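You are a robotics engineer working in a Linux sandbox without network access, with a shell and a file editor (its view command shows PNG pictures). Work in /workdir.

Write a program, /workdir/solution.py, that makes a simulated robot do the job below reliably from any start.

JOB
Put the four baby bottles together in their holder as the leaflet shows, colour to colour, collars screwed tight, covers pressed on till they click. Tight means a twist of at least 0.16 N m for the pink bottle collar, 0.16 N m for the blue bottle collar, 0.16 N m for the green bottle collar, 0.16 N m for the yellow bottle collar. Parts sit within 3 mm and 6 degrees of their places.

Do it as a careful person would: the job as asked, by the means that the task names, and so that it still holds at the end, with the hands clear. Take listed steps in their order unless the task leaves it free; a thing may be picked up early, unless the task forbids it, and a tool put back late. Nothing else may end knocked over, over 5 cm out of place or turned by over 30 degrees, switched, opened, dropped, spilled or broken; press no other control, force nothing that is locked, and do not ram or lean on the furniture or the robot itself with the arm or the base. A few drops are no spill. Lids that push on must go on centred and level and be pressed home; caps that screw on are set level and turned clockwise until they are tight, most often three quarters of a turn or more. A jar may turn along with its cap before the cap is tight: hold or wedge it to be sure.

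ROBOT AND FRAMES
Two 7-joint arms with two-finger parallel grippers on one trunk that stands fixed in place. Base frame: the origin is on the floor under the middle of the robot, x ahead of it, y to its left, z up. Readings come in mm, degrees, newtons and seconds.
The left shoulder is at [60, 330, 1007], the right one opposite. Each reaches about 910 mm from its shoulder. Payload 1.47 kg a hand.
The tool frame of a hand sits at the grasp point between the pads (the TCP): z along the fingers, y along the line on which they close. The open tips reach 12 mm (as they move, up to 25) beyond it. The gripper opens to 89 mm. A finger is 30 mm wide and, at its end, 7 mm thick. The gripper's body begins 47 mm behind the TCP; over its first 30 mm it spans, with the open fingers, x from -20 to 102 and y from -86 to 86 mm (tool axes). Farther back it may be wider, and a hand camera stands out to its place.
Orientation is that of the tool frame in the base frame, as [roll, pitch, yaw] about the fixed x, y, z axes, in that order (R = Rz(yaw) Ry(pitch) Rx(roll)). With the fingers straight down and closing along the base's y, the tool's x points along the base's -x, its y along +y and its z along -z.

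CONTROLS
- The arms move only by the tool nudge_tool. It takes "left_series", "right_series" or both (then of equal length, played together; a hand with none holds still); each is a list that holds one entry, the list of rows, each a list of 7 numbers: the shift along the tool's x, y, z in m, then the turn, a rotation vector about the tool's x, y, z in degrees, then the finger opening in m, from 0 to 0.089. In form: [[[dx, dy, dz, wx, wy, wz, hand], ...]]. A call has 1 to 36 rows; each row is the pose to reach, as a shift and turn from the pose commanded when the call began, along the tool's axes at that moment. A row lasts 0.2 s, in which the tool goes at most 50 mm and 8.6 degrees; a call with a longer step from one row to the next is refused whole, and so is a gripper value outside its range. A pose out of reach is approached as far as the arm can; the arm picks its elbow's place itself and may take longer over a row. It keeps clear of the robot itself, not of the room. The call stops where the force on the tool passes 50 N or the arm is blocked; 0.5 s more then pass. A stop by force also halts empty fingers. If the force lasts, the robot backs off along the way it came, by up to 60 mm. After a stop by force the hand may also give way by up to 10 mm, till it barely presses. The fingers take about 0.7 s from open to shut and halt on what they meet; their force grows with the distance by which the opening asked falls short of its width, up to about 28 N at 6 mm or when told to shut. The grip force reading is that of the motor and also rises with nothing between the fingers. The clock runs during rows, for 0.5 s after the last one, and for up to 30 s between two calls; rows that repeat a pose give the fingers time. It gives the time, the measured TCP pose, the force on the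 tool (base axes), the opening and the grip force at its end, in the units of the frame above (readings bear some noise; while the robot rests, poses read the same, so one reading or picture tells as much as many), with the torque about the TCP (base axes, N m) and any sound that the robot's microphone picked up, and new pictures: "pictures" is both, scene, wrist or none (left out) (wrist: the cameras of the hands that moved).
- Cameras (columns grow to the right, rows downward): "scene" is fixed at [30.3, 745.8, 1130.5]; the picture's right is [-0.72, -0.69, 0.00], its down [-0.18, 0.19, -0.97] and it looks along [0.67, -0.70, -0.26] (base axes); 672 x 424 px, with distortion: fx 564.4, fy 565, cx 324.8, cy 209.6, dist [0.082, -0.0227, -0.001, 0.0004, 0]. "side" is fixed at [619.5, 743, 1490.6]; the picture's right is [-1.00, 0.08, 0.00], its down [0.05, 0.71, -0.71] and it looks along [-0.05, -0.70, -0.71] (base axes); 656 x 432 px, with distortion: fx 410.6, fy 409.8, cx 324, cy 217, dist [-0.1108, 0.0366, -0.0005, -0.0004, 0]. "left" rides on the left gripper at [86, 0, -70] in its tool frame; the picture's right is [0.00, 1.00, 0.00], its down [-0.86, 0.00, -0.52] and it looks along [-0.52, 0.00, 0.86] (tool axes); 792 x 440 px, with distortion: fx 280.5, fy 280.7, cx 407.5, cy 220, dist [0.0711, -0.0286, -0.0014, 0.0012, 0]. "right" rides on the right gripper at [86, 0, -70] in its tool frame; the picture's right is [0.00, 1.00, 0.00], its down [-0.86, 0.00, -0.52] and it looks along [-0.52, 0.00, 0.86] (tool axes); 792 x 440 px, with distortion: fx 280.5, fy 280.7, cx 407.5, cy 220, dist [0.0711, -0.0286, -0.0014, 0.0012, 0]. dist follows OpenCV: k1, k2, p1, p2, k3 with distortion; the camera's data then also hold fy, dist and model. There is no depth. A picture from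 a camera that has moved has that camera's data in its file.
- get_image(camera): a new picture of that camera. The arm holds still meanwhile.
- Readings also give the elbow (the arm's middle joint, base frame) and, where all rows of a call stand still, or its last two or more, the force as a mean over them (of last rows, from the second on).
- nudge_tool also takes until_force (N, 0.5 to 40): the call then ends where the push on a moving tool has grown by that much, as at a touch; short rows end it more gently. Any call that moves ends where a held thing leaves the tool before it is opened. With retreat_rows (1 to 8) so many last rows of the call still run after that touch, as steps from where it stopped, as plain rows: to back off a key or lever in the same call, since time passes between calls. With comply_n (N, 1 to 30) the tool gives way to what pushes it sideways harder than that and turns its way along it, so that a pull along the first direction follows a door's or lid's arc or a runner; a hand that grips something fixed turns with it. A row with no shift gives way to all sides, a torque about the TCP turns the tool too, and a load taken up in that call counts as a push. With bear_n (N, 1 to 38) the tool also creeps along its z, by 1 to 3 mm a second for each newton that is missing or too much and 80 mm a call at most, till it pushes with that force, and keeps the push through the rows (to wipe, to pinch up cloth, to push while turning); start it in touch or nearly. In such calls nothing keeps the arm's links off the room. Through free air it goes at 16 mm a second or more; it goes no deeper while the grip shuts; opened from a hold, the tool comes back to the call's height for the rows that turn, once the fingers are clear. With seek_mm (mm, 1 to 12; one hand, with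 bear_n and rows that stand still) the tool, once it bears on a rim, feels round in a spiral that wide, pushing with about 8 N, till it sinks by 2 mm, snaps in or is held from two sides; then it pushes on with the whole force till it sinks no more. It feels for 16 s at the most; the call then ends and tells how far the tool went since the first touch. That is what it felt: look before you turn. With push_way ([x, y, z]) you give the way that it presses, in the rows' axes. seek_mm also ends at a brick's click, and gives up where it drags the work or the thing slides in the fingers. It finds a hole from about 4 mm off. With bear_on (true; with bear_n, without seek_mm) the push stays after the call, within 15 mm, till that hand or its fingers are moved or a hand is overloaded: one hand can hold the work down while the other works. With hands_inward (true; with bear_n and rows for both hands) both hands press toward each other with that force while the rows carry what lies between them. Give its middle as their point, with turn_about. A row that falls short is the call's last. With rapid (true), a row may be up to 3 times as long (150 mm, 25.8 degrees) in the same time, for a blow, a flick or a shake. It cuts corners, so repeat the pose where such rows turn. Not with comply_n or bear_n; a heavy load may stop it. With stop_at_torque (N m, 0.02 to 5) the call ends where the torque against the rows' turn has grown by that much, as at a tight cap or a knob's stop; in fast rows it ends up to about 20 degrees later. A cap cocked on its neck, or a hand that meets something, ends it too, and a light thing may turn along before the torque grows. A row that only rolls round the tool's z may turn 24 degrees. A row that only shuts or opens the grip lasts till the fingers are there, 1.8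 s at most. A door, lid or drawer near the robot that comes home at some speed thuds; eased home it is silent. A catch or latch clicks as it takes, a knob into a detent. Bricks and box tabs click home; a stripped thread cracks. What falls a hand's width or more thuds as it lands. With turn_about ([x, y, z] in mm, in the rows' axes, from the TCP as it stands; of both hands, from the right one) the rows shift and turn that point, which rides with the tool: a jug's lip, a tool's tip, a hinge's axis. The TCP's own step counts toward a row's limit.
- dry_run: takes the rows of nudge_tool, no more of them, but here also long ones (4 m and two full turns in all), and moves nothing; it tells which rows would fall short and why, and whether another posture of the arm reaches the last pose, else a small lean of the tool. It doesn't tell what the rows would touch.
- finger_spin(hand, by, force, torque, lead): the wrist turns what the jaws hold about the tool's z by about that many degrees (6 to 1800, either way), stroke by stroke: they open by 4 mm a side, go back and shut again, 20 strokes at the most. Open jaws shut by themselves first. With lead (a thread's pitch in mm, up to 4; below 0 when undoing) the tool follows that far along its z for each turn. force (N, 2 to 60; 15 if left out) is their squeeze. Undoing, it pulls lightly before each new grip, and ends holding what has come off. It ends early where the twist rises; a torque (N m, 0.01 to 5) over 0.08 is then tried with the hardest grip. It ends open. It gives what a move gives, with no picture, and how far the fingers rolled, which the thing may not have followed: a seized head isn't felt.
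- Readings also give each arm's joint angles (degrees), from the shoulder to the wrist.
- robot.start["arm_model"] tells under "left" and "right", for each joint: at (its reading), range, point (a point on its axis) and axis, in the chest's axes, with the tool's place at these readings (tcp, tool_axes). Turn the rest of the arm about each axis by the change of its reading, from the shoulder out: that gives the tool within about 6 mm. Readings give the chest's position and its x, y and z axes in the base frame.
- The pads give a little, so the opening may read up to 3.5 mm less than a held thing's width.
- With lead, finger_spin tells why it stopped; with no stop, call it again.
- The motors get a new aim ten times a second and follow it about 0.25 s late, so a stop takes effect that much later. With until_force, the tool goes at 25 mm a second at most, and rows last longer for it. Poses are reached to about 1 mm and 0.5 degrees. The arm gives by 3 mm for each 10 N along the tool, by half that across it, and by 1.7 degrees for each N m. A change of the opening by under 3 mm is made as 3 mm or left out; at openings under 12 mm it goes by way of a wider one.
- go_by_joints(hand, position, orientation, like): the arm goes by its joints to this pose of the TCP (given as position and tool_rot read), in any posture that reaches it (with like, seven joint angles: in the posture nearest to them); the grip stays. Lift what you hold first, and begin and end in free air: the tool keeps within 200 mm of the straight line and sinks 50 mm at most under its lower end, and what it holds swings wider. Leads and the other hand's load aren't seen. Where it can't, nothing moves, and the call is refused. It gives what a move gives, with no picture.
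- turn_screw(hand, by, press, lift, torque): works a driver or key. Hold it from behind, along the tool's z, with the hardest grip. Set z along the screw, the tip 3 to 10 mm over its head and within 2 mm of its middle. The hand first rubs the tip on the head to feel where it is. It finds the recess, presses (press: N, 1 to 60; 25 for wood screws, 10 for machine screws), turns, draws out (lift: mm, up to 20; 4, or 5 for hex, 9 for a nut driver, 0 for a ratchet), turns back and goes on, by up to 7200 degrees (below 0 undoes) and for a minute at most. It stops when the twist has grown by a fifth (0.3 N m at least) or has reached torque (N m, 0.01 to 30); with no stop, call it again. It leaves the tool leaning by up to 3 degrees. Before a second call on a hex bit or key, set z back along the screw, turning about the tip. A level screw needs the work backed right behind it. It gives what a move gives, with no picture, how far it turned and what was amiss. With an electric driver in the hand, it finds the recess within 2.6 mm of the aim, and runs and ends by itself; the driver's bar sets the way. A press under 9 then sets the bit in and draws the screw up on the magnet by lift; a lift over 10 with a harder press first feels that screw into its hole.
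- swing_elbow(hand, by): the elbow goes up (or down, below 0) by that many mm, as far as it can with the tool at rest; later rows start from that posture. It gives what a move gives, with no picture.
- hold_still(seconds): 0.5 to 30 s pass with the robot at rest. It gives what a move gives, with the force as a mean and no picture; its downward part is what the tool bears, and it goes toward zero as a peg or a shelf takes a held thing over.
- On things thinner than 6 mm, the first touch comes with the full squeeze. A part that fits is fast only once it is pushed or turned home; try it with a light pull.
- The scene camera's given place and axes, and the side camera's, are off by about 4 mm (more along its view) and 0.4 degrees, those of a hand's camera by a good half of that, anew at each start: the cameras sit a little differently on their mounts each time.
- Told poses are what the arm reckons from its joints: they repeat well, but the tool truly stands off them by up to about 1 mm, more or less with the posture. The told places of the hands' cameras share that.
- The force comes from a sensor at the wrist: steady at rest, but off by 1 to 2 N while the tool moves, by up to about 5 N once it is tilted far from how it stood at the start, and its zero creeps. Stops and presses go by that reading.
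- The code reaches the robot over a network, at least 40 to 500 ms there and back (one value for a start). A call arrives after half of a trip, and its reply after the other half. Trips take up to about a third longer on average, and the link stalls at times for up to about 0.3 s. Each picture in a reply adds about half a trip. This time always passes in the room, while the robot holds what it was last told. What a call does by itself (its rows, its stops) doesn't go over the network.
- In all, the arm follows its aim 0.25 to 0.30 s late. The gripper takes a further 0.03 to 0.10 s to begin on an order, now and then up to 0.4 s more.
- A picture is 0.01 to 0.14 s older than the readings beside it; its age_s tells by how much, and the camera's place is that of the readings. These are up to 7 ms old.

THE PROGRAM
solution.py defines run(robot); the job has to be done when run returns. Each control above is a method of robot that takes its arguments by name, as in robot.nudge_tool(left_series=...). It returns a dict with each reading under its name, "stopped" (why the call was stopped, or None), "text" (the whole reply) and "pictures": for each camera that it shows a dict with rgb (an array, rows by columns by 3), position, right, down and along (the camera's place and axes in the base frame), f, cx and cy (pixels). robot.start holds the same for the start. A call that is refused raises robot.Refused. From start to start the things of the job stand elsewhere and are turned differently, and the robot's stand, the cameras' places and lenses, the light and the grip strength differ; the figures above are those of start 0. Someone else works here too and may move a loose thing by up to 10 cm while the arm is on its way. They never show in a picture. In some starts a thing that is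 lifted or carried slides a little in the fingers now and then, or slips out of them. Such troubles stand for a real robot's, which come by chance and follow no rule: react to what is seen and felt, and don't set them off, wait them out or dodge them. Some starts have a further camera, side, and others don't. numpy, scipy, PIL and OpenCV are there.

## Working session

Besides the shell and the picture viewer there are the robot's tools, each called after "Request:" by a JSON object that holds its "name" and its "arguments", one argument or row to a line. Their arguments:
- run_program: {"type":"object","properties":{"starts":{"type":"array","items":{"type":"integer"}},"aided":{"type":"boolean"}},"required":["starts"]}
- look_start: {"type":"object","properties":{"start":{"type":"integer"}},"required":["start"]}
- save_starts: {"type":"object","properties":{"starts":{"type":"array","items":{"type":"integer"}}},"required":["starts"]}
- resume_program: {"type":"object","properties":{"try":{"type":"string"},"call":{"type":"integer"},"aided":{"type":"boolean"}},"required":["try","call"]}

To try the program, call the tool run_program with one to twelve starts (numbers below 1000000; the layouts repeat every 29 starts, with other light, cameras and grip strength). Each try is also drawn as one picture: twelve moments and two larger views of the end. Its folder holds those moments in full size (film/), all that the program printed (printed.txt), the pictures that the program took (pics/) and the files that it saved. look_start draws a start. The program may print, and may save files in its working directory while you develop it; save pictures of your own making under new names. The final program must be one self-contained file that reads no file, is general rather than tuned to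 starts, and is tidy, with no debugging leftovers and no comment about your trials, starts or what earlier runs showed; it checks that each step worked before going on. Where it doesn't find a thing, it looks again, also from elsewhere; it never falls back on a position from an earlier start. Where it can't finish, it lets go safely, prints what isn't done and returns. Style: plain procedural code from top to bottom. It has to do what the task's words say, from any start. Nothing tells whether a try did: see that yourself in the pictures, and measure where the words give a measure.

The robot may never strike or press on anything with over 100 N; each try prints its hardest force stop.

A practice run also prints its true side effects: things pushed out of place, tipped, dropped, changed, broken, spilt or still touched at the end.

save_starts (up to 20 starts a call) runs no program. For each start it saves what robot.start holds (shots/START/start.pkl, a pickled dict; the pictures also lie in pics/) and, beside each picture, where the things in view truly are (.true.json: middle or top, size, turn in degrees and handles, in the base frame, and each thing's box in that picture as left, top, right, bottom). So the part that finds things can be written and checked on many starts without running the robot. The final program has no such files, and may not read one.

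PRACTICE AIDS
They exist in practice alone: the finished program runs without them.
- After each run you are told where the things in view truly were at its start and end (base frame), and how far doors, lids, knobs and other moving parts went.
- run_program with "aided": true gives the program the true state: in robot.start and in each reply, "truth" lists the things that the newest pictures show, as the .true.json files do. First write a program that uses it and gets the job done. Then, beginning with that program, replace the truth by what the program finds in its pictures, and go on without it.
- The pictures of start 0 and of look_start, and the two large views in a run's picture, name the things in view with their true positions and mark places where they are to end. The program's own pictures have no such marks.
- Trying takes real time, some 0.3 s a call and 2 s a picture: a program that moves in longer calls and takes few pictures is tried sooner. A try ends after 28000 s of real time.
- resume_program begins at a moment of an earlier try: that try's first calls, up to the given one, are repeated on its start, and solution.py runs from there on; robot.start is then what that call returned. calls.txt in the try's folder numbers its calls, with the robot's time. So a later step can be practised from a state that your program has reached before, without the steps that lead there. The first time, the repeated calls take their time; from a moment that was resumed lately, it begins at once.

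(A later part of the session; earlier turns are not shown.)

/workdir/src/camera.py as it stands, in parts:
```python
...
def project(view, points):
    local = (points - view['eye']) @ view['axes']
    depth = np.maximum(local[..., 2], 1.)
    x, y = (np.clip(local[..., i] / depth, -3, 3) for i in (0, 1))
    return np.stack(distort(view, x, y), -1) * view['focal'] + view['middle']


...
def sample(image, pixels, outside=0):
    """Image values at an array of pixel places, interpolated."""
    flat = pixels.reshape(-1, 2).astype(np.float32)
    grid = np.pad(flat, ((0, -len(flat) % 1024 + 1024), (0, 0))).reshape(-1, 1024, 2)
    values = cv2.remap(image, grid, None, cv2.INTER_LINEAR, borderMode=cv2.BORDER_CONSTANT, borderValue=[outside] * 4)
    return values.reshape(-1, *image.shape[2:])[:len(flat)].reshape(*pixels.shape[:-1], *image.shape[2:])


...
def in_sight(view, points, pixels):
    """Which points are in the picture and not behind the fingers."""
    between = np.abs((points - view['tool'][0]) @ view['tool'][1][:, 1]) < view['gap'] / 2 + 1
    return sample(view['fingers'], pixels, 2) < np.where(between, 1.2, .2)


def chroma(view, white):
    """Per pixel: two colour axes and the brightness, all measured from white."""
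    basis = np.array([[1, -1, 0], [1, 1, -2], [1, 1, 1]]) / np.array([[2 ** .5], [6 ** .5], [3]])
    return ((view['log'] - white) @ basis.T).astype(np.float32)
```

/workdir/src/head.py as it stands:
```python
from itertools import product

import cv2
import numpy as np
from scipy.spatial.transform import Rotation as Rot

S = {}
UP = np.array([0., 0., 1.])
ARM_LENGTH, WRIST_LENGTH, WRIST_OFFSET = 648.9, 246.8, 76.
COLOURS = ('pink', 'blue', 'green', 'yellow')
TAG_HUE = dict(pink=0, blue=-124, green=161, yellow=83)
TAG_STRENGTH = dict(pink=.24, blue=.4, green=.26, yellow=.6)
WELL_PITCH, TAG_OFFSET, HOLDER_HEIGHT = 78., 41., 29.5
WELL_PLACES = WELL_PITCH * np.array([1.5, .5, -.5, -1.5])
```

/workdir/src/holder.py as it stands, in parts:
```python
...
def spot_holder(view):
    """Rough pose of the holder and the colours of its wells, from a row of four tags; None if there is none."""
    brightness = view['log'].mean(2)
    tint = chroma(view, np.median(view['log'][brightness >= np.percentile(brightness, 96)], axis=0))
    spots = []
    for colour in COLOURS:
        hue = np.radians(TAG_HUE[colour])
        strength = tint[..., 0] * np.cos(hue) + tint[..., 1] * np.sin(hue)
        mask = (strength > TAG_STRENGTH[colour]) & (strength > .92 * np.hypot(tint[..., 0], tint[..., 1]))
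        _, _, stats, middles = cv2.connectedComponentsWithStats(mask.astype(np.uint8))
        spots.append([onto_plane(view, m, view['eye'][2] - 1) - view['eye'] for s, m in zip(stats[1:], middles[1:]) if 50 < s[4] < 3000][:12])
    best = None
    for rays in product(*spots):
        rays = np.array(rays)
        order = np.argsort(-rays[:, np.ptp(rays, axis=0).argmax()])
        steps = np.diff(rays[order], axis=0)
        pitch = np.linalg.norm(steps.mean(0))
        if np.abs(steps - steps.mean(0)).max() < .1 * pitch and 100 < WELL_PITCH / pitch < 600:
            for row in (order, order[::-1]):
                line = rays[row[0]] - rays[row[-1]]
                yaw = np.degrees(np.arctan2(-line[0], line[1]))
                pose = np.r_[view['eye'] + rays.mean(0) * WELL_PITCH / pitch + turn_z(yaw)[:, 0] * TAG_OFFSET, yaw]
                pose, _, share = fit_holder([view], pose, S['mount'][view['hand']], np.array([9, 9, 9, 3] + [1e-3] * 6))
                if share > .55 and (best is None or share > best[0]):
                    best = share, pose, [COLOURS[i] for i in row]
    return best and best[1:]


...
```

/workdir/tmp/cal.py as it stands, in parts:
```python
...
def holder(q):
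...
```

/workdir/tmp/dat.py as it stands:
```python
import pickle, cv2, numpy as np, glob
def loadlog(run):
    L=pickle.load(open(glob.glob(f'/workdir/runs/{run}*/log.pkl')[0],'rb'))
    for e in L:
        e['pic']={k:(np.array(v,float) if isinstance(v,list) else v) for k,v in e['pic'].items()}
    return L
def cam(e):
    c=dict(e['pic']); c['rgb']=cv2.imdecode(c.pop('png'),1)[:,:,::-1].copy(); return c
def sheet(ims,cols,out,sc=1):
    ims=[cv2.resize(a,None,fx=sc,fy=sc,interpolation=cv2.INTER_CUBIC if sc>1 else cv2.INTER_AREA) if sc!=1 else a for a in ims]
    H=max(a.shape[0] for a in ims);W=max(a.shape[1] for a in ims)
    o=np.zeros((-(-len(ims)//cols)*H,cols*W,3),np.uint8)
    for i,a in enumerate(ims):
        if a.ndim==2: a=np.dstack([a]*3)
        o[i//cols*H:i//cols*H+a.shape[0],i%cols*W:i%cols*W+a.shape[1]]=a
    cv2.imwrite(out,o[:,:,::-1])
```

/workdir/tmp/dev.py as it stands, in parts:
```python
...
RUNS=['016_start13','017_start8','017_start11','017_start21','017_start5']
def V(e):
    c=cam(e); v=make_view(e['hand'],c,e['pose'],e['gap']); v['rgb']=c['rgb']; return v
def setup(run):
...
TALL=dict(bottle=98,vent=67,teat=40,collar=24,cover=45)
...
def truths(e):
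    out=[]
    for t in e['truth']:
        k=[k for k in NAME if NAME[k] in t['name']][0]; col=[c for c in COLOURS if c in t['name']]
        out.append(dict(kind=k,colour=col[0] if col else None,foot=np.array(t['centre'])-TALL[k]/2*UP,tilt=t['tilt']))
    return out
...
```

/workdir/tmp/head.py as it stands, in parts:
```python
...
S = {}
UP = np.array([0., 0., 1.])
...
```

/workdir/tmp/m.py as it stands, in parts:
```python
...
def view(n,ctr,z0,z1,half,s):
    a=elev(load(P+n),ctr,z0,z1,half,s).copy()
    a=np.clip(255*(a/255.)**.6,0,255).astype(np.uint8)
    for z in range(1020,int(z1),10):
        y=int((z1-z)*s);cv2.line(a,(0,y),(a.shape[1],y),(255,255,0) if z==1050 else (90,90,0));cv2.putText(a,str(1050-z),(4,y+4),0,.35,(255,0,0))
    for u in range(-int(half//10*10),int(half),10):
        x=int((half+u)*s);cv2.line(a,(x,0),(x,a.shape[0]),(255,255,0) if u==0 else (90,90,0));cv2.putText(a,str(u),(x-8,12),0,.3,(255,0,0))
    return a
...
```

View /workdir/tmp/a.png

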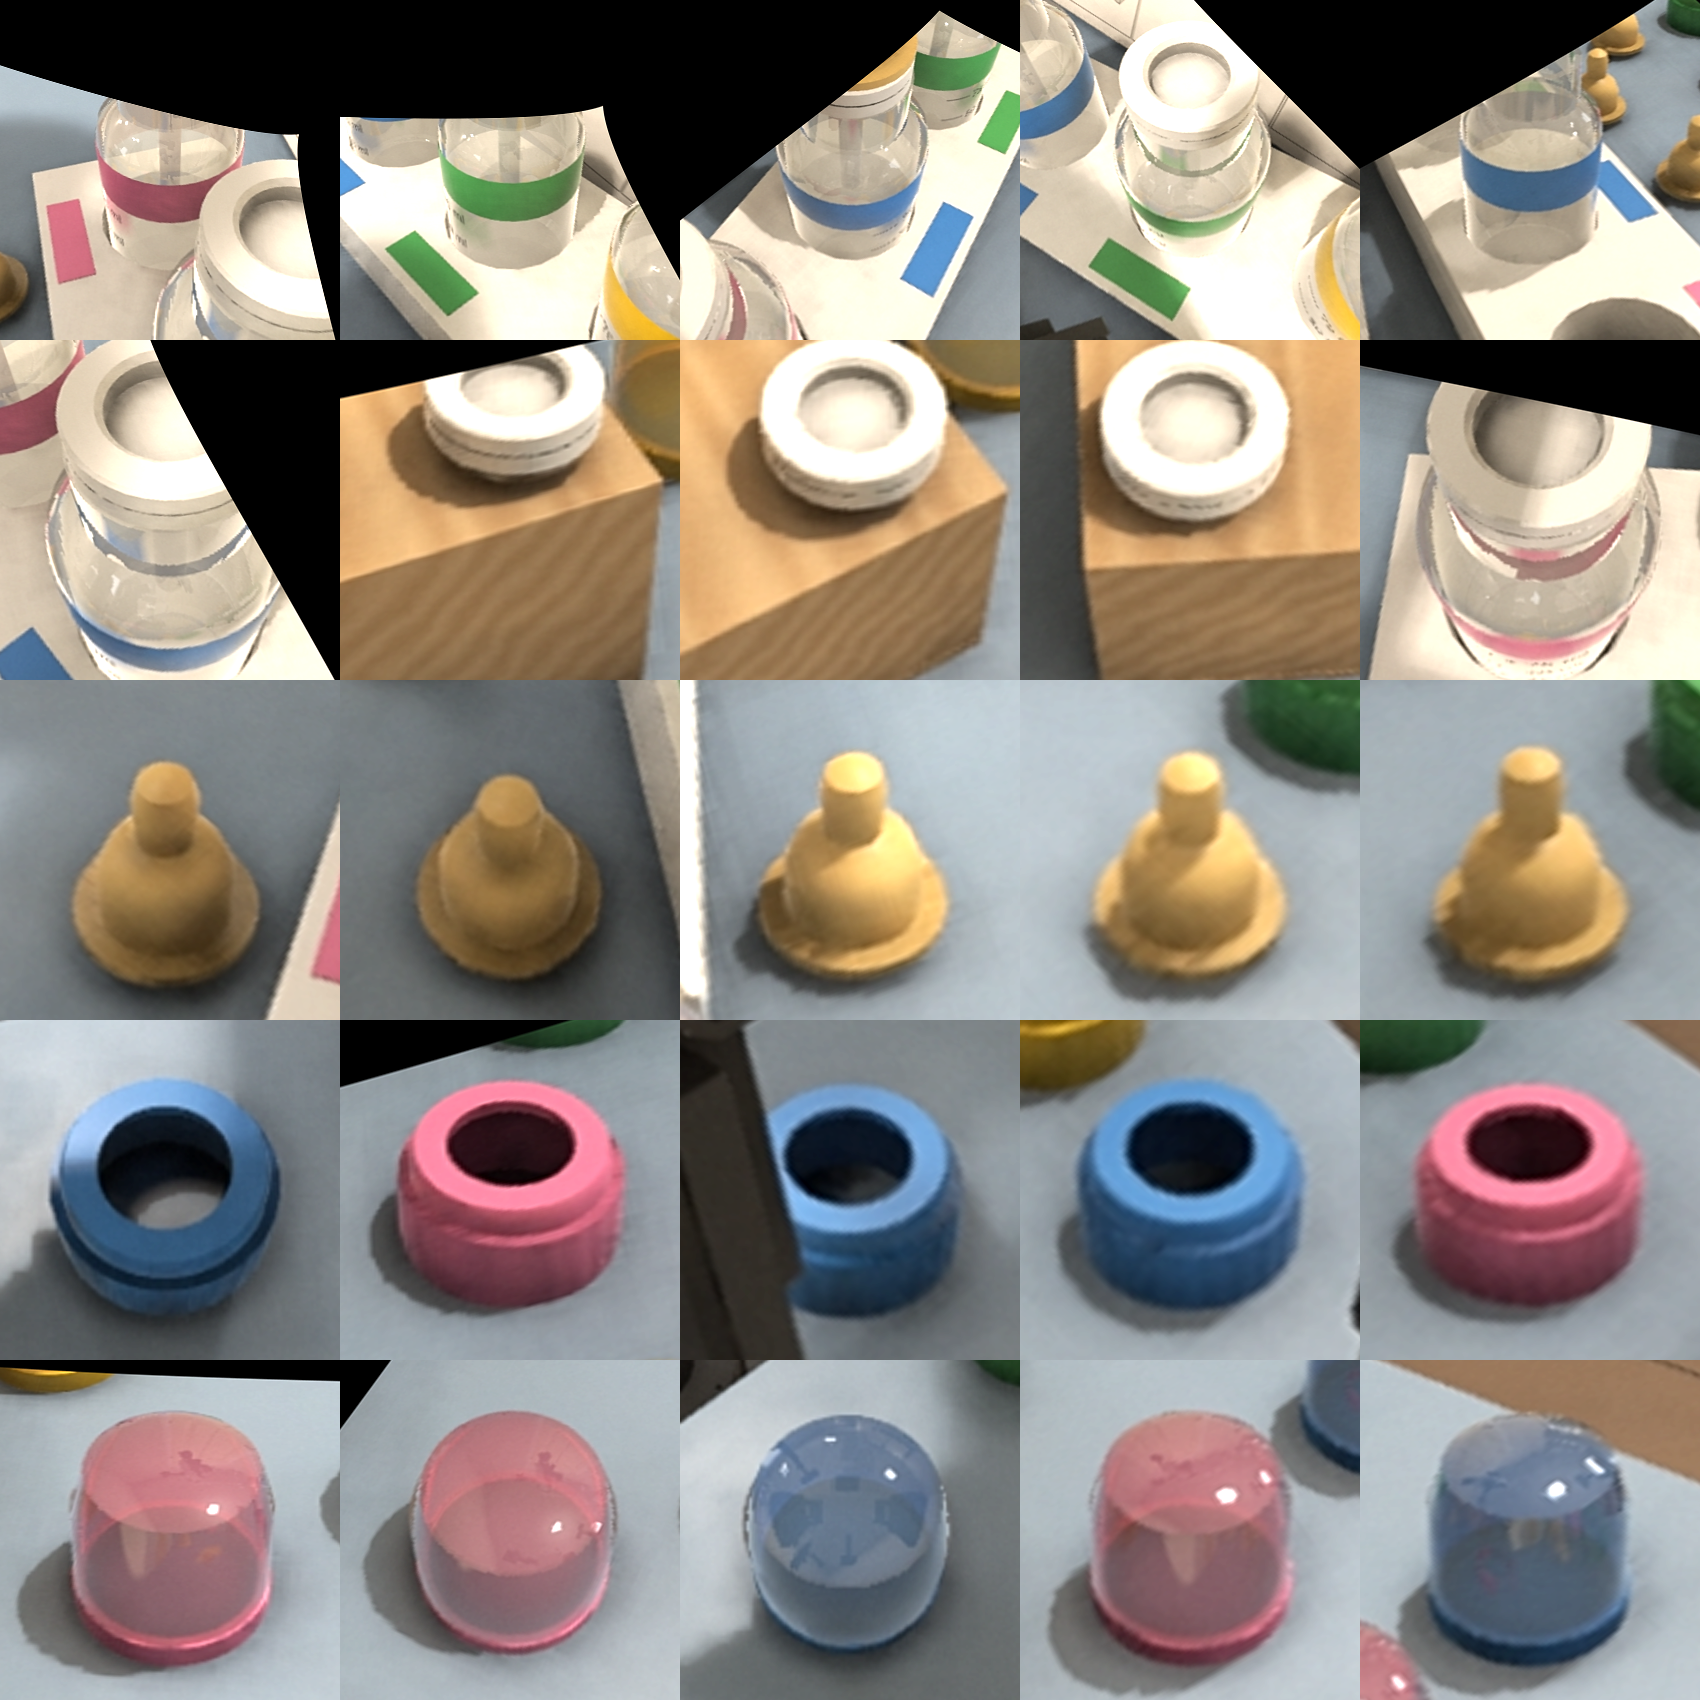

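```bash
cd /workdir/tmp && cat > t3.py <<'E'
from dev import *
rs=np.arange(2,30,.5)
acc={};cnt={}
for run in RUNS:
  L=setup(run)
  for e in L:
    if e['tag'] in('held','lifted','above','over'): continue
    v=None
    dz=S['holder'][e['hand']][:3]-[751.1,105.1,769.5]
    for t in truths(e):
        k=t['kind']
        if t['foot'][2]>(751 if k=='vent' else 741) or t['tilt']>1: continue
        foot=t['foot']+dz; P=foot+TALL[k]/2*UP
        v=v or V(e)
        u=project(v,P); d=v['eye']-P; D=np.linalg.norm(d)
        if not(40<u[0]<750 and 30<u[1]<330 and in_sight(v,P[None],u[None])[0] and D<290): continue
        zs=np.arange(-3,TALL[k]+5,.5 if k!='bottle' else 1); a0=np.arctan2(d[1],d[0])
        out=[]
        for angs in (np.radians([-50,-25,0,25,50]),np.radians([130,155,180,205,230]),None):
            if angs is None:
                a=a0+np.array([-1,1])[None,None]*np.arccos(np.clip(rs/np.hypot(d[0],d[1]),0,.99))[None,:,None]
                if np.hypot(d[0],d[1])<60: out.append(np.zeros_like(out[0])); continue
            else: a=(a0+angs)[None,None]+0*rs[None,:,None]
            pts=foot+np.stack([rs[None,:,None]*np.cos(a)+0*zs[:,None,None],rs[None,:,None]*np.sin(a)+0*zs[:,None,None],zs[:,None,None]+0*a],-1)
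            T=np.stack([-np.sin(a),np.cos(a),0*a],-1) if angs is not None else UP
            p=project(v,pts);tt=project(v,pts+.1*T)-p;ph=2*np.arctan2(tt[...,0],-tt[...,1])
            E=sample(v['edges'],p); out.append((E[...,0]*np.cos(ph)+E[...,1]*np.sin(ph)).mean(-1))
        acc[k]=acc.get(k,0)+np.array(out);cnt[k]=cnt.get(k,0)+1
pickle.dump((acc,cnt),open('acc.pkl','wb'))
from scipy.ndimage import maximum_filter
ims=[]
for k in TALL:
    A=acc[k]/cnt[k]; zs=np.arange(-3,TALL[k]+5,.5 if k!='bottle' else 1); print(k,cnt[k])
    for j,n in enumerate(('near','far','side')):
        a=A[j]; pk=np.argwhere((a==maximum_filter(a,5))&(a>.3))
        print('  ',n,[(float(rs[c]),float(zs[r]),round(float(a[r,c]),2)) for r,c in pk][:14])
        im=cv2.resize(np.clip(a[::-1]*200+40,0,255).astype(np.uint8),None,fx=4,fy=4*(2 if k=='bottle' else 1),interpolation=cv2.INTER_NEAREST)
        ims.append(im)
sheet([im[:620] if i>2 else cv2.resize(im,None,fx=.7,fy=.7) for i,im in enumerate(ims)],8,'a.png')
E
python t3.py
```

```text
bottle 72
   near [(18.5, -3.0, 0.48), (26.5, 3.0, 0.93), (3.0, 20.0, 0.39), (2.0, 33.0, 0.42), (3.5, 39.0, 0.47), (8.0, 40.0, 0.47), (22.5, 43.0, 0.91), (5.5, 46.0, 0.45), (9.5, 47.0, 0.53), (26.5, 50.0, 1.41), (19.5, 65.0, 0.43), (25.5, 66.0, 1.15), (13.5, 79.0, 0.72), (17.0, 81.0, 1.1)]
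   far [(2.5, 17.0, 0.31), (25.0, 51.0, 0.45), (22.5, 56.0, 0.45), (25.5, 73.0, 0.8), (24.5, 76.0, 0.81), (14.5, 81.0, 0.83), (4.0, 93.0, 0.33), (15.0, 97.0, 1.04)]
   side [(26.0, -3.0, 0.64), (23.5, 6.0, 0.57), (26.0, 9.0, 0.65), (18.0, 42.0, 0.31), (26.5, 47.0, 1.06), (19.0, 52.0, 0.36), (26.5, 63.0, 0.92), (26.0, 72.0, 0.96), (23.0, 73.0, 0.65), (17.0, 76.0, 0.66), (22.5, 82.0, 0.6), (14.0, 89.0, 0.8), (17.5, 94.0, 0.42), (17.5, 102.0, 0.51)]
vent 78
   near [(8.0, -3.0, 0.34), (18.0, 9.5, 0.31), (9.0, 10.5, 0.4), (4.5, 16.0, 0.38), (17.5, 19.0, 0.35), (9.5, 25.5, 0.52), (4.5, 34.0, 0.45), (5.0, 40.0, 0.47), (9.5, 44.0, 0.61), (5.5, 44.5, 0.49), (9.5, 45.5, 0.61), (22.0, 50.5, 0.42), (7.5, 53.0, 0.56), (9.5, 55.5, 0.66)]
   far [(20.5, 52.0, 0.62), (20.0, 55.0, 0.64), (7.5, 61.0, 0.59), (7.5, 65.5, 0.76), (10.5, 65.5, 1.31), (17.5, 66.0, 1.44)]
   side [(17.0, 61.5, 0.7), (10.5, 64.5, 0.55), (17.0, 69.0, 0.64)]
teat 155
   near [(17.0, 4.5, 1.16), (12.5, 6.0, 0.73), (9.5, 14.0, 0.5), (10.0, 15.5, 0.5), (4.5, 23.5, 0.58), (4.0, 36.5, 1.18)]
   far [(17.5, 5.5, 1.18), (5.0, 37.5, 1.09)]
   side [(12.0, 2.0, 0.66), (17.0, 8.0, 1.02), (5.0, 23.0, 0.7), (4.5, 39.0, 0.32)]
collar 33
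   near [(9.0, -3.0, 0.59), (17.0, -3.0, 0.8), (29.0, -3.0, 0.85), (23.5, -1.0, 1.19), (16.0, -0.5, 0.82), (5.0, 1.5, 0.48), (16.5, 1.5, 0.84), (10.0, 2.0, 0.54), (29.5, 5.0, 0.77), (6.5, 5.5, 0.48), (17.5, 5.5, 0.86), (10.5, 6.0, 0.59), (20.0, 6.0, 0.7), (18.5, 9.5, 0.88)]
   far [(4.0, -0.5, 0.58), (28.5, 0.5, 0.61), (17.0, 2.0, 1.0), (6.0, 3.5, 0.43), (23.5, 5.0, 0.43), (9.0, 8.5, 0.41), (7.5, 13.5, 0.37), (6.0, 16.0, 0.36), (21.0, 23.0, 1.45), (13.0, 24.0, 1.83), (3.0, 28.0, 0.47)]
   side [(19.5, -2.5, 0.67), (24.0, -2.5, 0.87), (29.0, -1.5, 0.65), (20.0, 1.0, 0.68), (20.5, 3.5, 0.69), (23.5, 5.0, 0.94), (21.0, 10.0, 0.74), (28.5, 15.0, 0.39), (23.5, 17.0, 1.12), (19.5, 17.5, 1.02), (23.5, 19.5, 1.11), (19.5, 21.0, 1.02), (13.0, 23.5, 1.71), (19.5, 27.5, 0.96)]
cover 57
   near [(22.5, -3.0, 1.0), (28.5, -1.0, 0.45), (24.5, 0.5, 0.96), (24.0, 6.5, 1.2), (21.0, 7.0, 0.51), (22.5, 21.0, 0.33), (23.0, 24.5, 0.34), (19.5, 40.5, 1.0), (25.0, 49.0, 0.36)]
   far [(21.0, 8.5, 0.42), (20.0, 41.0, 1.22)]
   side [(28.5, -3.0, 0.39), (29.0, 1.0, 0.39), (21.5, 4.0, 0.76), (24.5, 5.5, 0.86), (29.0, 8.5, 0.36), (29.0, 10.5, 0.36), (24.5, 12.0, 0.79), (29.0, 12.5, 0.36), (21.5, 13.0, 0.78), (24.0, 15.5, 0.79), (18.0, 22.5, 0.35), (23.5, 27.5, 0.73), (21.0, 29.0, 0.63), (23.5, 31.0, 0.76)]
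```

View /workdir/tmp/a.png

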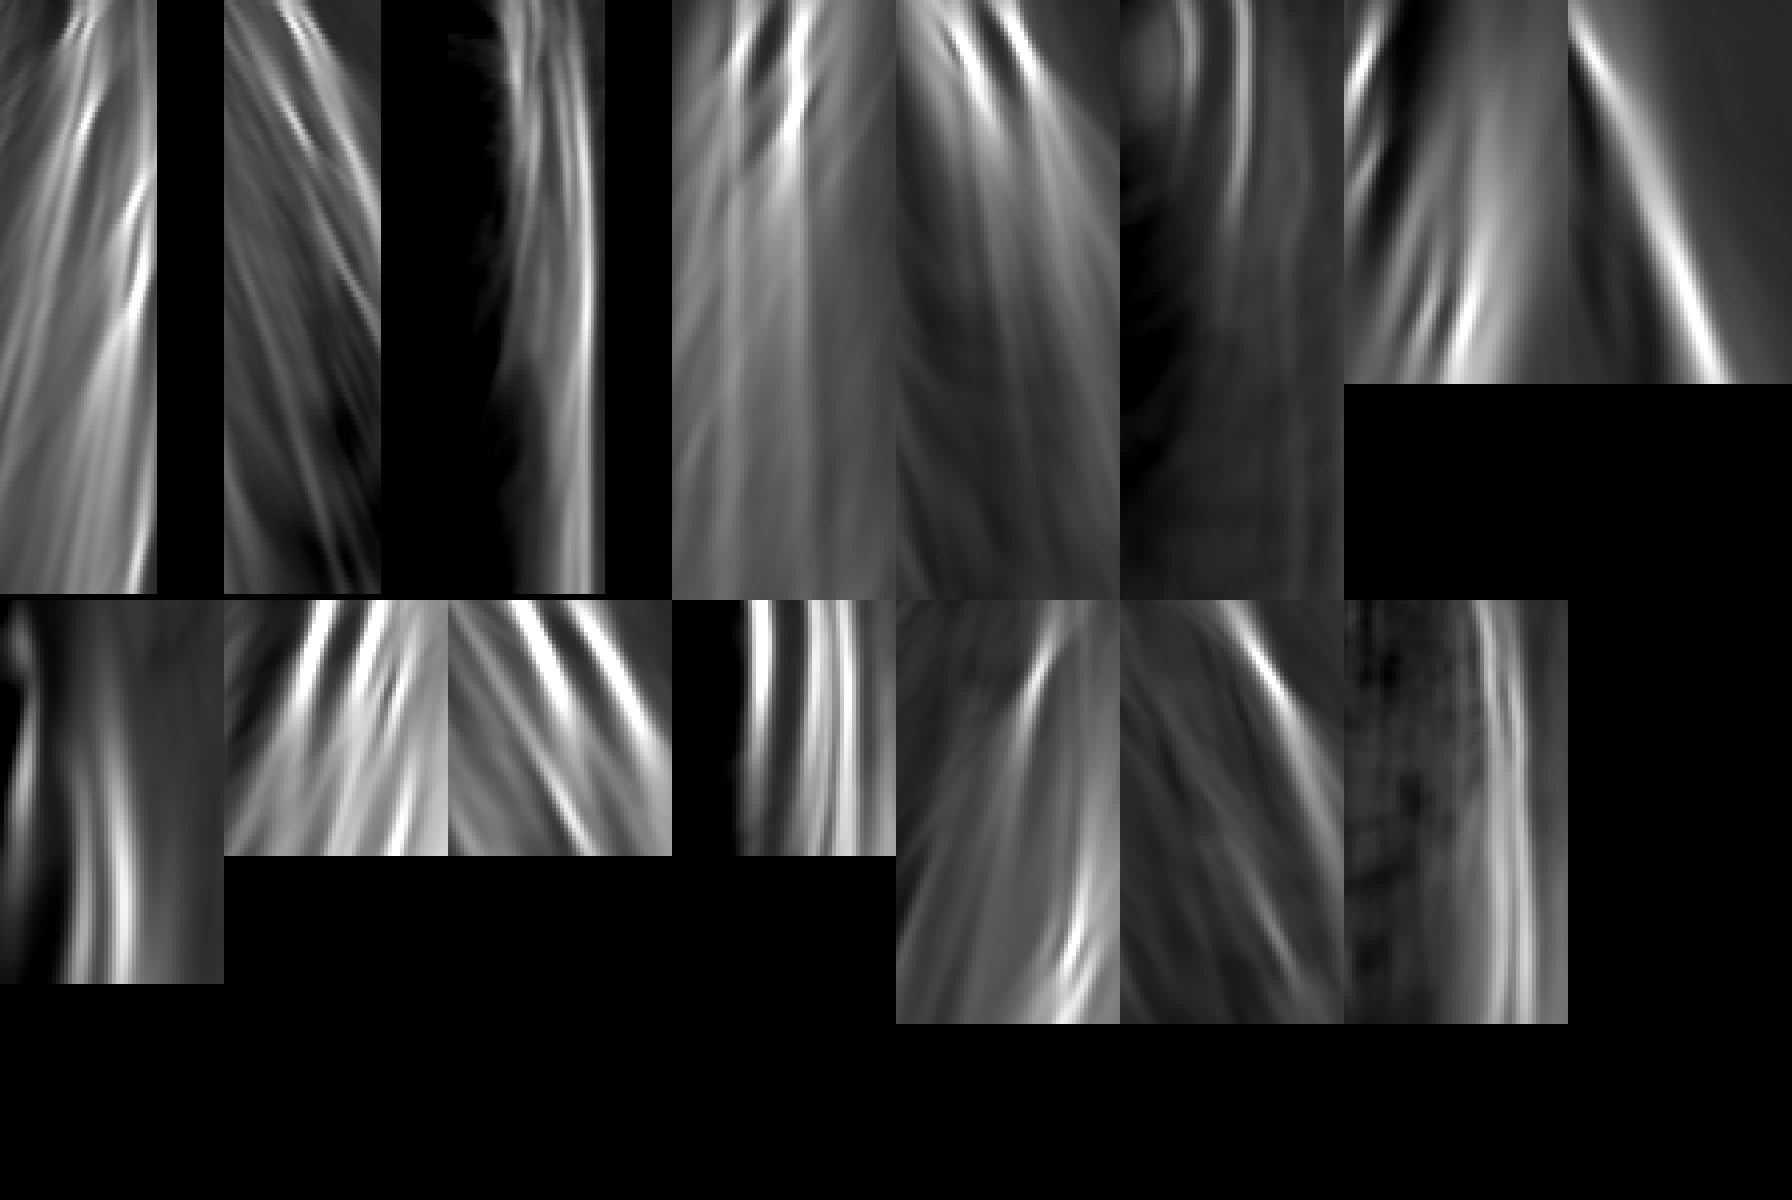

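```bash
cd /workdir && cat >> src/head.py <<'E'

# Outer profiles as (radius, height, shows as a line), and the heights between which a part has its colour.
SHAPE = dict(
    bottle=dict(painted=(51, 62), profile=[(0, 0, 0), (24, 0, 0), (26, 2.5, 1), (26.2, 49, 1), (26.2, 64, 1), (26, 72, 0), (24.5, 76, 0),
                                           (17, 81, 1), (17, 98, 1), (15, 98, 1), (0, 98, 0)]),
    vent=dict(painted=(58, 68), profile=[(0, 0, 0), (4, 0, 1), (4, 53, 0), (14.5, 53, 0), (14.5, 58, 0), (17, 58, 1), (17.2, 66.5, 1),
                                         (10.3, 66.5, 1), (0, 66.5, 0)]),
    teat=dict(painted=(0, 41), profile=[(0, 0, 0), (14, 0, 0), (14, 2.5, 0), (17, 2.5, 0), (17.2, 5, 1), (12.5, 5, 0), (12.5, 13, 0), (11.7, 18, 0),
                                        (9.5, 22.5, 0), (5.2, 26, 0), (5.4, 37.5, 1), (3, 39.5, 0), (0, 40, 0)]),
    collar=dict(painted=(0, 25), profile=[(0, 0, 0), (19, 0, 1), (24, 0, 1), (23.8, 18.5, 1), (21.5, 18.6, 0), (21.5, 22.5, 0), (20.3, 24, 1),
                                          (13.1, 24, 1), (0, 24, 0)]),
    cover=dict(painted=(0, 46), profile=[(0, 0, 0), (21.5, 0, 1), (24.5, 0, 1), (24.2, 6.5, 1), (23.3, 30, 0), (22, 36.5, 0), (19.8, 40.7, 1),
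                                         (12, 44, 0), (0, 45, 0)]))
E
cat > src/parts.py <<'E'

# ---------------------------------------------------------------- seeing the parts

def frame_of(axis):
    """A rotation whose z is the given axis."""
    across = np.cross(axis, [1, 0, 0] if abs(axis[0]) < .9 else [0, 1, 0])
    across /= np.linalg.norm(across)
    return np.column_stack([across, np.cross(axis, across), axis])


def unhidden(profile, points, eye):
    """Which points of a part's skin its own body leaves in view of the eye; all in the part's frame."""
    rays = (eye - points) / np.linalg.norm(eye - points, axis=1, keepdims=True)
    probes = points[:, None] + rays[:, None] * np.geomspace(1.5, 90, 18)[:, None]
    heights = profile[:, 1] + np.arange(len(profile)) * 1e-6
    radii = np.interp(probes[..., 2], heights, profile[:, 0], 0, 0)
    inside = (np.hypot(probes[..., 0], probes[..., 1]) < radii - .4) & (probes[..., 2] > .2) & (probes[..., 2] < heights[-1] - .2)
    return ~inside.any(1)


def appearance(view, kind, foot, axis, lowest):
    """How a part shows in a view: outline points with their edge directions and lengths, and points that bear its colour."""
    profile, frame = np.array(SHAPE[kind]['profile'], float), frame_of(axis)
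    eye = (view['eye'] - foot) @ frame
    distance, toward = np.hypot(*eye[:2]) + 1e-6, np.arctan2(eye[1], eye[0])
    slants = np.diff(profile[:, :2], axis=0)
    angles = toward + np.arange(28) * np.pi / 14
    rings = np.column_stack([np.cos(angles), np.sin(angles), 0 * angles])
    facing = slants[:, 1:] * (rings @ eye - profile[:-1, :1]) - slants[:, :1] * (eye[2] - profile[:-1, 1:2]) > 0
    points, tangents, skin = [], [], []
    for i, (radius, height, line) in enumerate(profile[:-1]):
        if i:
            shown = rings[facing[i - 1] | facing[i] if line else facing[i - 1] != facing[i]]
            points.append(shown * radius + height * UP)
            tangents.append(np.cross(UP, shown) * radius * np.pi / 14)
        count = int(np.linalg.norm(slants[i]) / 4) + 1
        for r, z in profile[i, :2] + slants[i] * (np.arange(count)[:, None] + .5) / count:
            if SHAPE[kind]['painted'][0] < z < SHAPE[kind]['painted'][1] and (r > 13 or slants[i, 1]):
                skin.append(rings[::2][facing[i, ::2]] * r + z * UP)
            cosine = (r + slants[i, 0] * (eye[2] - z) / slants[i, 1]) / distance if slants[i, 1] else 2
            if abs(cosine) < 1:
                sides = toward + np.array([1, -1]) * np.arccos(cosine)
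                outward = np.column_stack([np.cos(sides), np.sin(sides), [0, 0]])
                points.append(outward * r + z * UP)
                tangents.append((outward * slants[i, 0] + slants[i, 1] * UP) / count)
    points, tangents, skin = np.concatenate(points), np.concatenate(tangents), np.concatenate(skin)
    shown = unhidden(profile, points, eye) & (points[:, 2] >= lowest)
    points, tangents = points[shown] @ frame.T + foot, tangents[shown] @ frame.T
    skin = skin[unhidden(profile, skin, eye) & (skin[:, 2] >= lowest)] @ frame.T + foot
    steps = project(view, points + tangents / 2) - project(view, points - tangents / 2)
    doubled = 2 * np.arctan2(steps[:, 0], -steps[:, 1])
    return points, np.column_stack([np.cos(doubled), np.sin(doubled)]), np.linalg.norm(steps, axis=1), skin


def edge_match(view, look, shifts):
    """For each shift of a part: how well the picture's edges follow its outline, and what share of it is in sight."""
    points, directions, lengths, _ = look
    moved = points + shifts[:, None]
    pixels = project(view, moved)
    weights = in_sight(view, moved, pixels) * lengths / (lengths.sum() + 1e-6)
    return ((sample(view['edges'], pixels) * directions).sum(2) * weights).sum(1), weights.sum(1)


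def grid(reach, step, ways=np.eye(3)[:2]):
    """Shifts within a square or cube, along the given directions."""
    ticks = np.arange(-round(reach / step), round(reach / step) + 1) * step
    return np.array(list(product(ticks, repeat=len(ways)))) @ ways
E
cd tmp && cat > t4.py <<'E'
from dev import *
from scipy.ndimage import maximum_filter
out={}
for run in RUNS:
    L=setup(run); t0=time.time()
    vs=[V(e) for e in L if e['tag']=='survey']
    out[run]={}
    for kind in TALL:
        xs=np.arange(510,880,30);ys=np.arange(-300,480,30)
        g=np.array([(a,b,0) for a in np.arange(-14,15,2.) for b in np.arange(-14,15,2.)])
        M=np.zeros((len(xs)*15,len(ys)*15))
        for i,x in enumerate(xs):
            for j,y in enumerate(ys):
                s=0;w=0
                for v in vs:
                    foot=np.array([x,y,S['holder'][v['hand']][2]-29.5+(10.5 if kind=='vent' else 0)])
                    u=project(v,foot+TALL[kind]/2*UP)
                    if not(0<u[0]<792 and 0<u[1]<420): continue
                    a,b=edge_match(v,appearance(v,kind,foot,UP,57 if kind=='vent' else -1),g); s=s+a;w=w+b
                M[i*15:i*15+15,j*15:j*15+15]=np.reshape(s/(w+1)+np.zeros(225),(15,15))
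        pk=np.argwhere(M==maximum_filter(M,15)); pk=pk[np.argsort(-M[pk[:,0],pk[:,1]])][:8]
        print(run,kind,[(int(496+2*a),int(-314+2*b),round(float(M[a,b]),2)) for a,b in pk],'%.0f'%(time.time()-t0))
        out[run][kind]=[(496+2*a,-314+2*b) for a,b in pk]
    if run==RUNS[1]: break
E
python t4.py
```

```text
016_start13 bottle [(766, 304, 0.65), (606, 304, 0.64), (762, 418, 0.59), (622, 404, 0.58), (810, -128, 0.28), (748, -146, 0.26), (662, -190, 0.24), (592, 140, 0.2)] 12
016_start13 vent [(750, -152, 1.03), (766, -216, 1.0), (814, -136, 0.96), (830, -200, 0.94), (882, 110, 0.28), (598, 304, 0.27), (630, 404, 0.25), (614, 404, 0.25)] 18
016_start13 teat [(660, 10, 0.91), (662, 192, 0.9), (664, 70, 0.85), (678, 290, 0.81), (852, 398, 0.43), (580, 142, 0.43), (702, -314, 0.4), (570, -28, 0.4)] 25
016_start13 collar [(578, 68, 1.14), (586, 140, 1.11), (574, -28, 1.07), (558, 212, 0.99), (700, -312, 0.53), (664, -190, 0.51), (674, -82, 0.43), (758, -14, 0.42)] 33
016_start13 cover [(664, -190, 0.92), (674, -80, 0.9), (566, -130, 0.82), (572, -238, 0.77), (584, 68, 0.58), (592, 142, 0.54), (580, -28, 0.53), (754, 64, 0.48)] 40
017_start8 bottle [(760, 374, 0.66), (684, 294, 0.62), (564, 340, 0.6), (582, 424, 0.59), (800, -156, 0.27), (738, -166, 0.26), (658, -178, 0.22), (750, -228, 0.21)] 11
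017_start8 vent [(738, -176, 1.13), (802, -164, 1.1), (750, -240, 1.03), (814, -228, 0.88), (576, 428, 0.3), (560, 334, 0.28), (840, 142, 0.25), (684, 302, 0.24)] 17
017_start8 teat [(634, 58, 0.9), (644, -10, 0.89), (662, 136, 0.86), (662, 198, 0.84), (560, -24, 0.41), (696, -314, 0.39), (556, 148, 0.39), (560, 76, 0.39)] 26
017_start8 collar [(562, 148, 1.16), (542, 240, 1.12), (564, 76, 1.06), (564, -24, 0.96), (658, -176, 0.5), (698, -310, 0.5), (756, -12, 0.43), (646, -82, 0.43)] 35
017_start8 cover [(646, -82, 0.94), (658, -176, 0.9), (554, -110, 0.81), (570, -236, 0.75), (542, 240, 0.57), (568, 150, 0.56), (570, -24, 0.55), (570, 76, 0.55)] 42
```

```bash
cd /workdir && cat >> src/parts.py <<'E'


def match(views, kind, foot, axis, shifts, lowest=-1):
    """For each shift of a part from a pose: its outline's fit over all views, near 1 where the part is and near 0 elsewhere."""
    fit, seen = np.zeros(len(shifts)), .25 * len(views) ** .5
    for view in views:
        if np.all(np.abs(project(view, foot + axis * PART[kind]['tall'] / 2) - view['middle']) < view['middle'] + 30):
            more, share = edge_match(view, appearance(view, kind, foot, axis, lowest), shifts)
            fit, seen = fit + more, seen + share
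    return fit / seen


def home_in(views, kind, foot, axis, reach, ways=np.eye(3)[:2], lowest=-1):
    """The place within reach mm of foot where a part's outline fits best, and that fit."""
    pixel = min(np.linalg.norm(view['eye'] - foot - axis * PART[kind]['tall'] / 2) / view['focal'][0] for view in views)
    for step in (1.6 * pixel, .4 * pixel):
        shifts = grid(reach, step, ways)
        fits = match(views, kind, foot, axis, shifts, lowest)
        foot, reach = foot + shifts[fits.argmax()], 1.3 * step
    return foot, fits.max()


def tint_of(views, kind, foot, axis):
    """The middle colour of a part's skin, measured from white; None if it isn't in sight."""
    values = []
    for view in views:
        skin = appearance(view, kind, foot, axis, -1)[3]
        pixels = project(view, skin)
        values += list(sample(view['log'], pixels)[in_sight(view, skin, pixels)] - S['white'][view['hand']])
    return np.median(np.array(values) @ TINT_AXES.T, axis=0) if len(values) > 3 else None
E
python - <<'E'
import re
s=open('src/camera.py').read()
s=s[:s.index('\n\ndef chroma')]
open('src/camera.py','w').write(s)
s=open('src/holder.py').read()
s=s.replace("tint = chroma(view, np.median(view['log'][brightness >= np.percentile(brightness, 96)], axis=0))","tint = (view['log'] - np.median(view['log'][brightness >= np.percentile(brightness, 96)], axis=0)) @ TINT_AXES.T")
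open('src/holder.py','w').write(s)
E
cat >> src/head.py <<'E'
TINT_AXES = np.array([[1, -1, 0], [1, 1, -2], [1, 1, 1]]) / np.array([[2 ** .5], [6 ** .5], [3]])
PART = {
    'bottle': dict(radius=26, tall=98, seat=5, above=30, grip=dict(height=42, inset=10, width=52, open=70)),
    'vent': dict(radius=17, tall=67, seat=45, above=12, grip=dict(height=59, inset=7, width=34, open=50)),
    'teat': dict(radius=17, tall=40, seat=108, above=9, grip=dict(height=26, inset=10, width=11, open=30)),
    'collar': dict(radius=24, tall=24, seat=97.5, above=24, grip=dict(height=2.5, inset=10, width=48, open=64)),
    'cover': dict(radius=24.5, tall=45, seat=112, above=14, grip=dict(height=7, inset=10, width=48, open=64)),
}
E
cd tmp && cat > t5.py <<'E'
from dev import *
R={}
for run in RUNS:
    L=setup(run)
    for e in L:
        if e['tag'] not in('far','near','placed','survey'): continue
        dz=S['holder'][e['hand']][:3]-[751.1,105.1,769.5]
        v=V(e)
        if e['tag']=='survey':
            continue
        k,c,at=e['part']
        t=min([t for t in truths(e) if t['kind']==k],key=lambda t:np.linalg.norm(t['foot']-at),default=None)
        if t is None or t['tilt']>3: continue
        low=57 if k=='vent' else 25 if (k=='bottle' and e['tag']=='placed') else -1
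        f,s=home_in([v],k,t['foot']+dz+[3.3,-2.2,0],UP,12,lowest=low)
        tt=tint_of([v],k,f,UP)
        R.setdefault((k,e['tag']),[]).append((*(f-t['foot']-dz)[:2],s))
        if tt is not None: R.setdefault((k,e['tag'],c),[]).append((np.degrees(np.arctan2(tt[1],tt[0])),np.hypot(tt[0],tt[1]),tt[2]))
        if np.linalg.norm(f-t['foot']-dz)>2.5: print('BAD',run,e['tag'],k,c,f-t['foot']-dz,'%.2f'%s)
for k in sorted(R,key=lambda k:(len(k),str(k))):
    a=np.array(R[k])
    if len(k)==2: print(k,len(a),'mean',a[:,:2].mean(0),'sd',a[:,:2].std(0),'fit',np.percentile(a[:,2],[0,10,50]))
    else: print(k,len(a),'hue',np.percentile(a[:,0],[0,50,100]).round(),'sat',np.percentile(a[:,1],[0,50,100]),'l',np.percentile(a[:,2],[0,50,100]))
E
python t5.py
```

```text
BAD 016_start13 near teat None [ 5.86 -4.76  0.  ] 0.17
('bottle', 'far') 21 mean [0.4  0.04] sd [0.56 0.36] fit [0.72 0.77 0.83]
('bottle', 'near') 21 mean [0.3  0.08] sd [0.56 0.46] fit [0.77 0.8  0.84]
('bottle', 'placed') 20 mean [0.31 0.03] sd [0.56 0.34] fit [0.63 0.64 0.69]
('collar', 'far') 8 mean [0.14 0.27] sd [0.31 0.39] fit [1.02 1.03 1.07]
('collar', 'near') 8 mean [0.3  0.12] sd [0.43 0.32] fit [1.02 1.03 1.09]
('collar', 'placed') 6 mean [ 0.28 -0.09] sd [0.13 0.63] fit [0.76 0.81 0.89]
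('cover', 'far') 7 mean [-0.13  0.36] sd [0.3  0.29] fit [0.91 0.93 0.97]
('cover', 'near') 7 mean [-0.29  0.25] sd [0.28 0.35] fit [1.04 1.05 1.09]
('cover', 'placed') 6 mean [-0.13 -0.06] sd [0.39 0.39] fit [0.78 0.8  0.85]
('teat', 'far') 28 mean [-0.64  0.38] sd [0.29 0.39] fit [0.59 0.65 0.71]
('teat', 'near') 28 mean [-0.22  0.1 ] sd [1.29 0.99] fit [0.17 0.67 0.93]
('teat', 'placed') 16 mean [-0.08  0.03] sd [0.62 0.43] fit [0.61 0.62 0.72]
('vent', 'far') 21 mean [-0.26  0.03] sd [0.38 0.47] fit [1.04 1.2  1.36]
('vent', 'near') 21 mean [-0.12 -0.09] sd [0.35 0.54] fit [0.77 1.13 1.29]
('vent', 'placed') 21 mean [0.13 0.09] sd [0.38 0.57] fit [0.66 0.73 0.87]
('bottle', 'far', 'blue') 5 hue [-120. -119. -119.] sat [0.31 0.33 0.36] l [-0.66 -0.64 -0.53]
('bottle', 'far', 'green') 5 hue [-160. -155. -152.] sat [0.19 0.2  0.22] l [-0.73 -0.62 -0.5 ]
('bottle', 'far', 'pink') 6 hue [-37. -27.  -8.] sat [0.12 0.13 0.16] l [-0.56 -0.48 -0.45]
('bottle', 'far', 'yellow') 5 hue [-157.   92.  113.] sat [0.02 0.03 0.1 ] l [-0.54 -0.5  -0.42]
('bottle', 'near', 'blue') 5 hue [-121. -121. -120.] sat [0.37 0.39 0.41] l [-0.72 -0.69 -0.6 ]
('bottle', 'near', 'green') 5 hue [-174. -170. -164.] sat [0.23 0.25 0.26] l [-0.84 -0.77 -0.66]
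('bottle', 'near', 'pink') 6 hue [-52.  -7.   2.] sat [0.11 0.21 0.22] l [-0.58 -0.51 -0.39]
('bottle', 'near', 'yellow') 5 hue [75. 78. 80.] sat [0.08 0.19 0.25] l [-0.6  -0.54 -0.48]
('bottle', 'placed', 'blue') 5 hue [-116. -114. -112.] sat [0.09 0.1  0.12] l [-0.39 -0.27 -0.23]
('bottle', 'placed', 'green') 5 hue [137. 150. 162.] sat [0.08 0.08 0.09] l [-0.43 -0.4  -0.33]
('bottle', 'placed', 'pink') 5 hue [ 9. 15. 16.] sat [0.1  0.13 0.14] l [-0.35 -0.32 -0.18]
('bottle', 'placed', 'yellow') 5 hue [72. 73. 76.] sat [0.08 0.09 0.12] l [-0.31 -0.21 -0.18]
('collar', 'far', 'blue') 4 hue [-120. -120. -119.] sat [0.4  0.43 0.46] l [-0.48 -0.42 -0.38]
('collar', 'far', 'pink') 4 hue [-5. -4. -3.] sat [0.22 0.26 0.27] l [-0.31 -0.27 -0.25]
('collar', 'near', 'blue') 4 hue [-123. -122. -122.] sat [0.51 0.55 0.58] l [-1.25 -1.08 -1.07]
('collar', 'near', 'pink') 4 hue [0. 2. 3.] sat [0.34 0.34 0.35] l [-1.04 -0.97 -0.89]
('collar', 'placed', 'blue') 3 hue [-117. -117. -116.] sat [0.29 0.33 0.35] l [-0.56 -0.47 -0.42]
('collar', 'placed', 'pink') 3 hue [5. 6. 8.] sat [0.23 0.25 0.26] l [-0.48 -0.47 -0.37]
('cover', 'far', 'blue') 4 hue [-118. -118. -117.] sat [0.28 0.3  0.3 ] l [-0.72 -0.57 -0.51]
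('cover', 'far', 'pink') 3 hue [-20. -11. -10.] sat [0.15 0.15 0.16] l [-0.62 -0.54 -0.52]
('cover', 'near', 'blue') 4 hue [-117. -117. -116.] sat [0.32 0.33 0.33] l [-0.71 -0.69 -0.64]
('cover', 'near', 'pink') 3 hue [-6. -3. -0.] sat [0.19 0.2  0.22] l [-0.6  -0.59 -0.57]
('cover', 'placed', 'blue') 3 hue [-119. -119. -118.] sat [0.26 0.28 0.28] l [-0.72 -0.61 -0.59]
('cover', 'placed', 'pink') 3 hue [5. 6. 6.] sat [0.23 0.24 0.24] l [-0.53 -0.5  -0.46]
('teat', 'far', None) 28 hue [73. 74. 74.] sat [0.33 0.36 0.37] l [-0.6  -0.46 -0.31]
('teat', 'near', None) 28 hue [-78.  73.  74.] sat [0.01 0.36 0.38] l [-1.24 -0.67 -0.43]
('teat', 'placed', None) 16 hue [73. 73. 74.] sat [0.37 0.38 0.39] l [-0.52 -0.44 -0.3 ]
('vent', 'far', None) 21 hue [-151.   64.  132.] sat [0.   0.05 0.14] l [-0.42 -0.29  0.14]
('vent', 'near', None) 21 hue [ 61.  68. 102.] sat [0.02 0.05 0.16] l [-0.75 -0.63 -0.27]
('vent', 'placed', None) 21 hue [61. 75. 96.] sat [0.01 0.02 0.07] l [-0.32 -0.24 -0.08]
```

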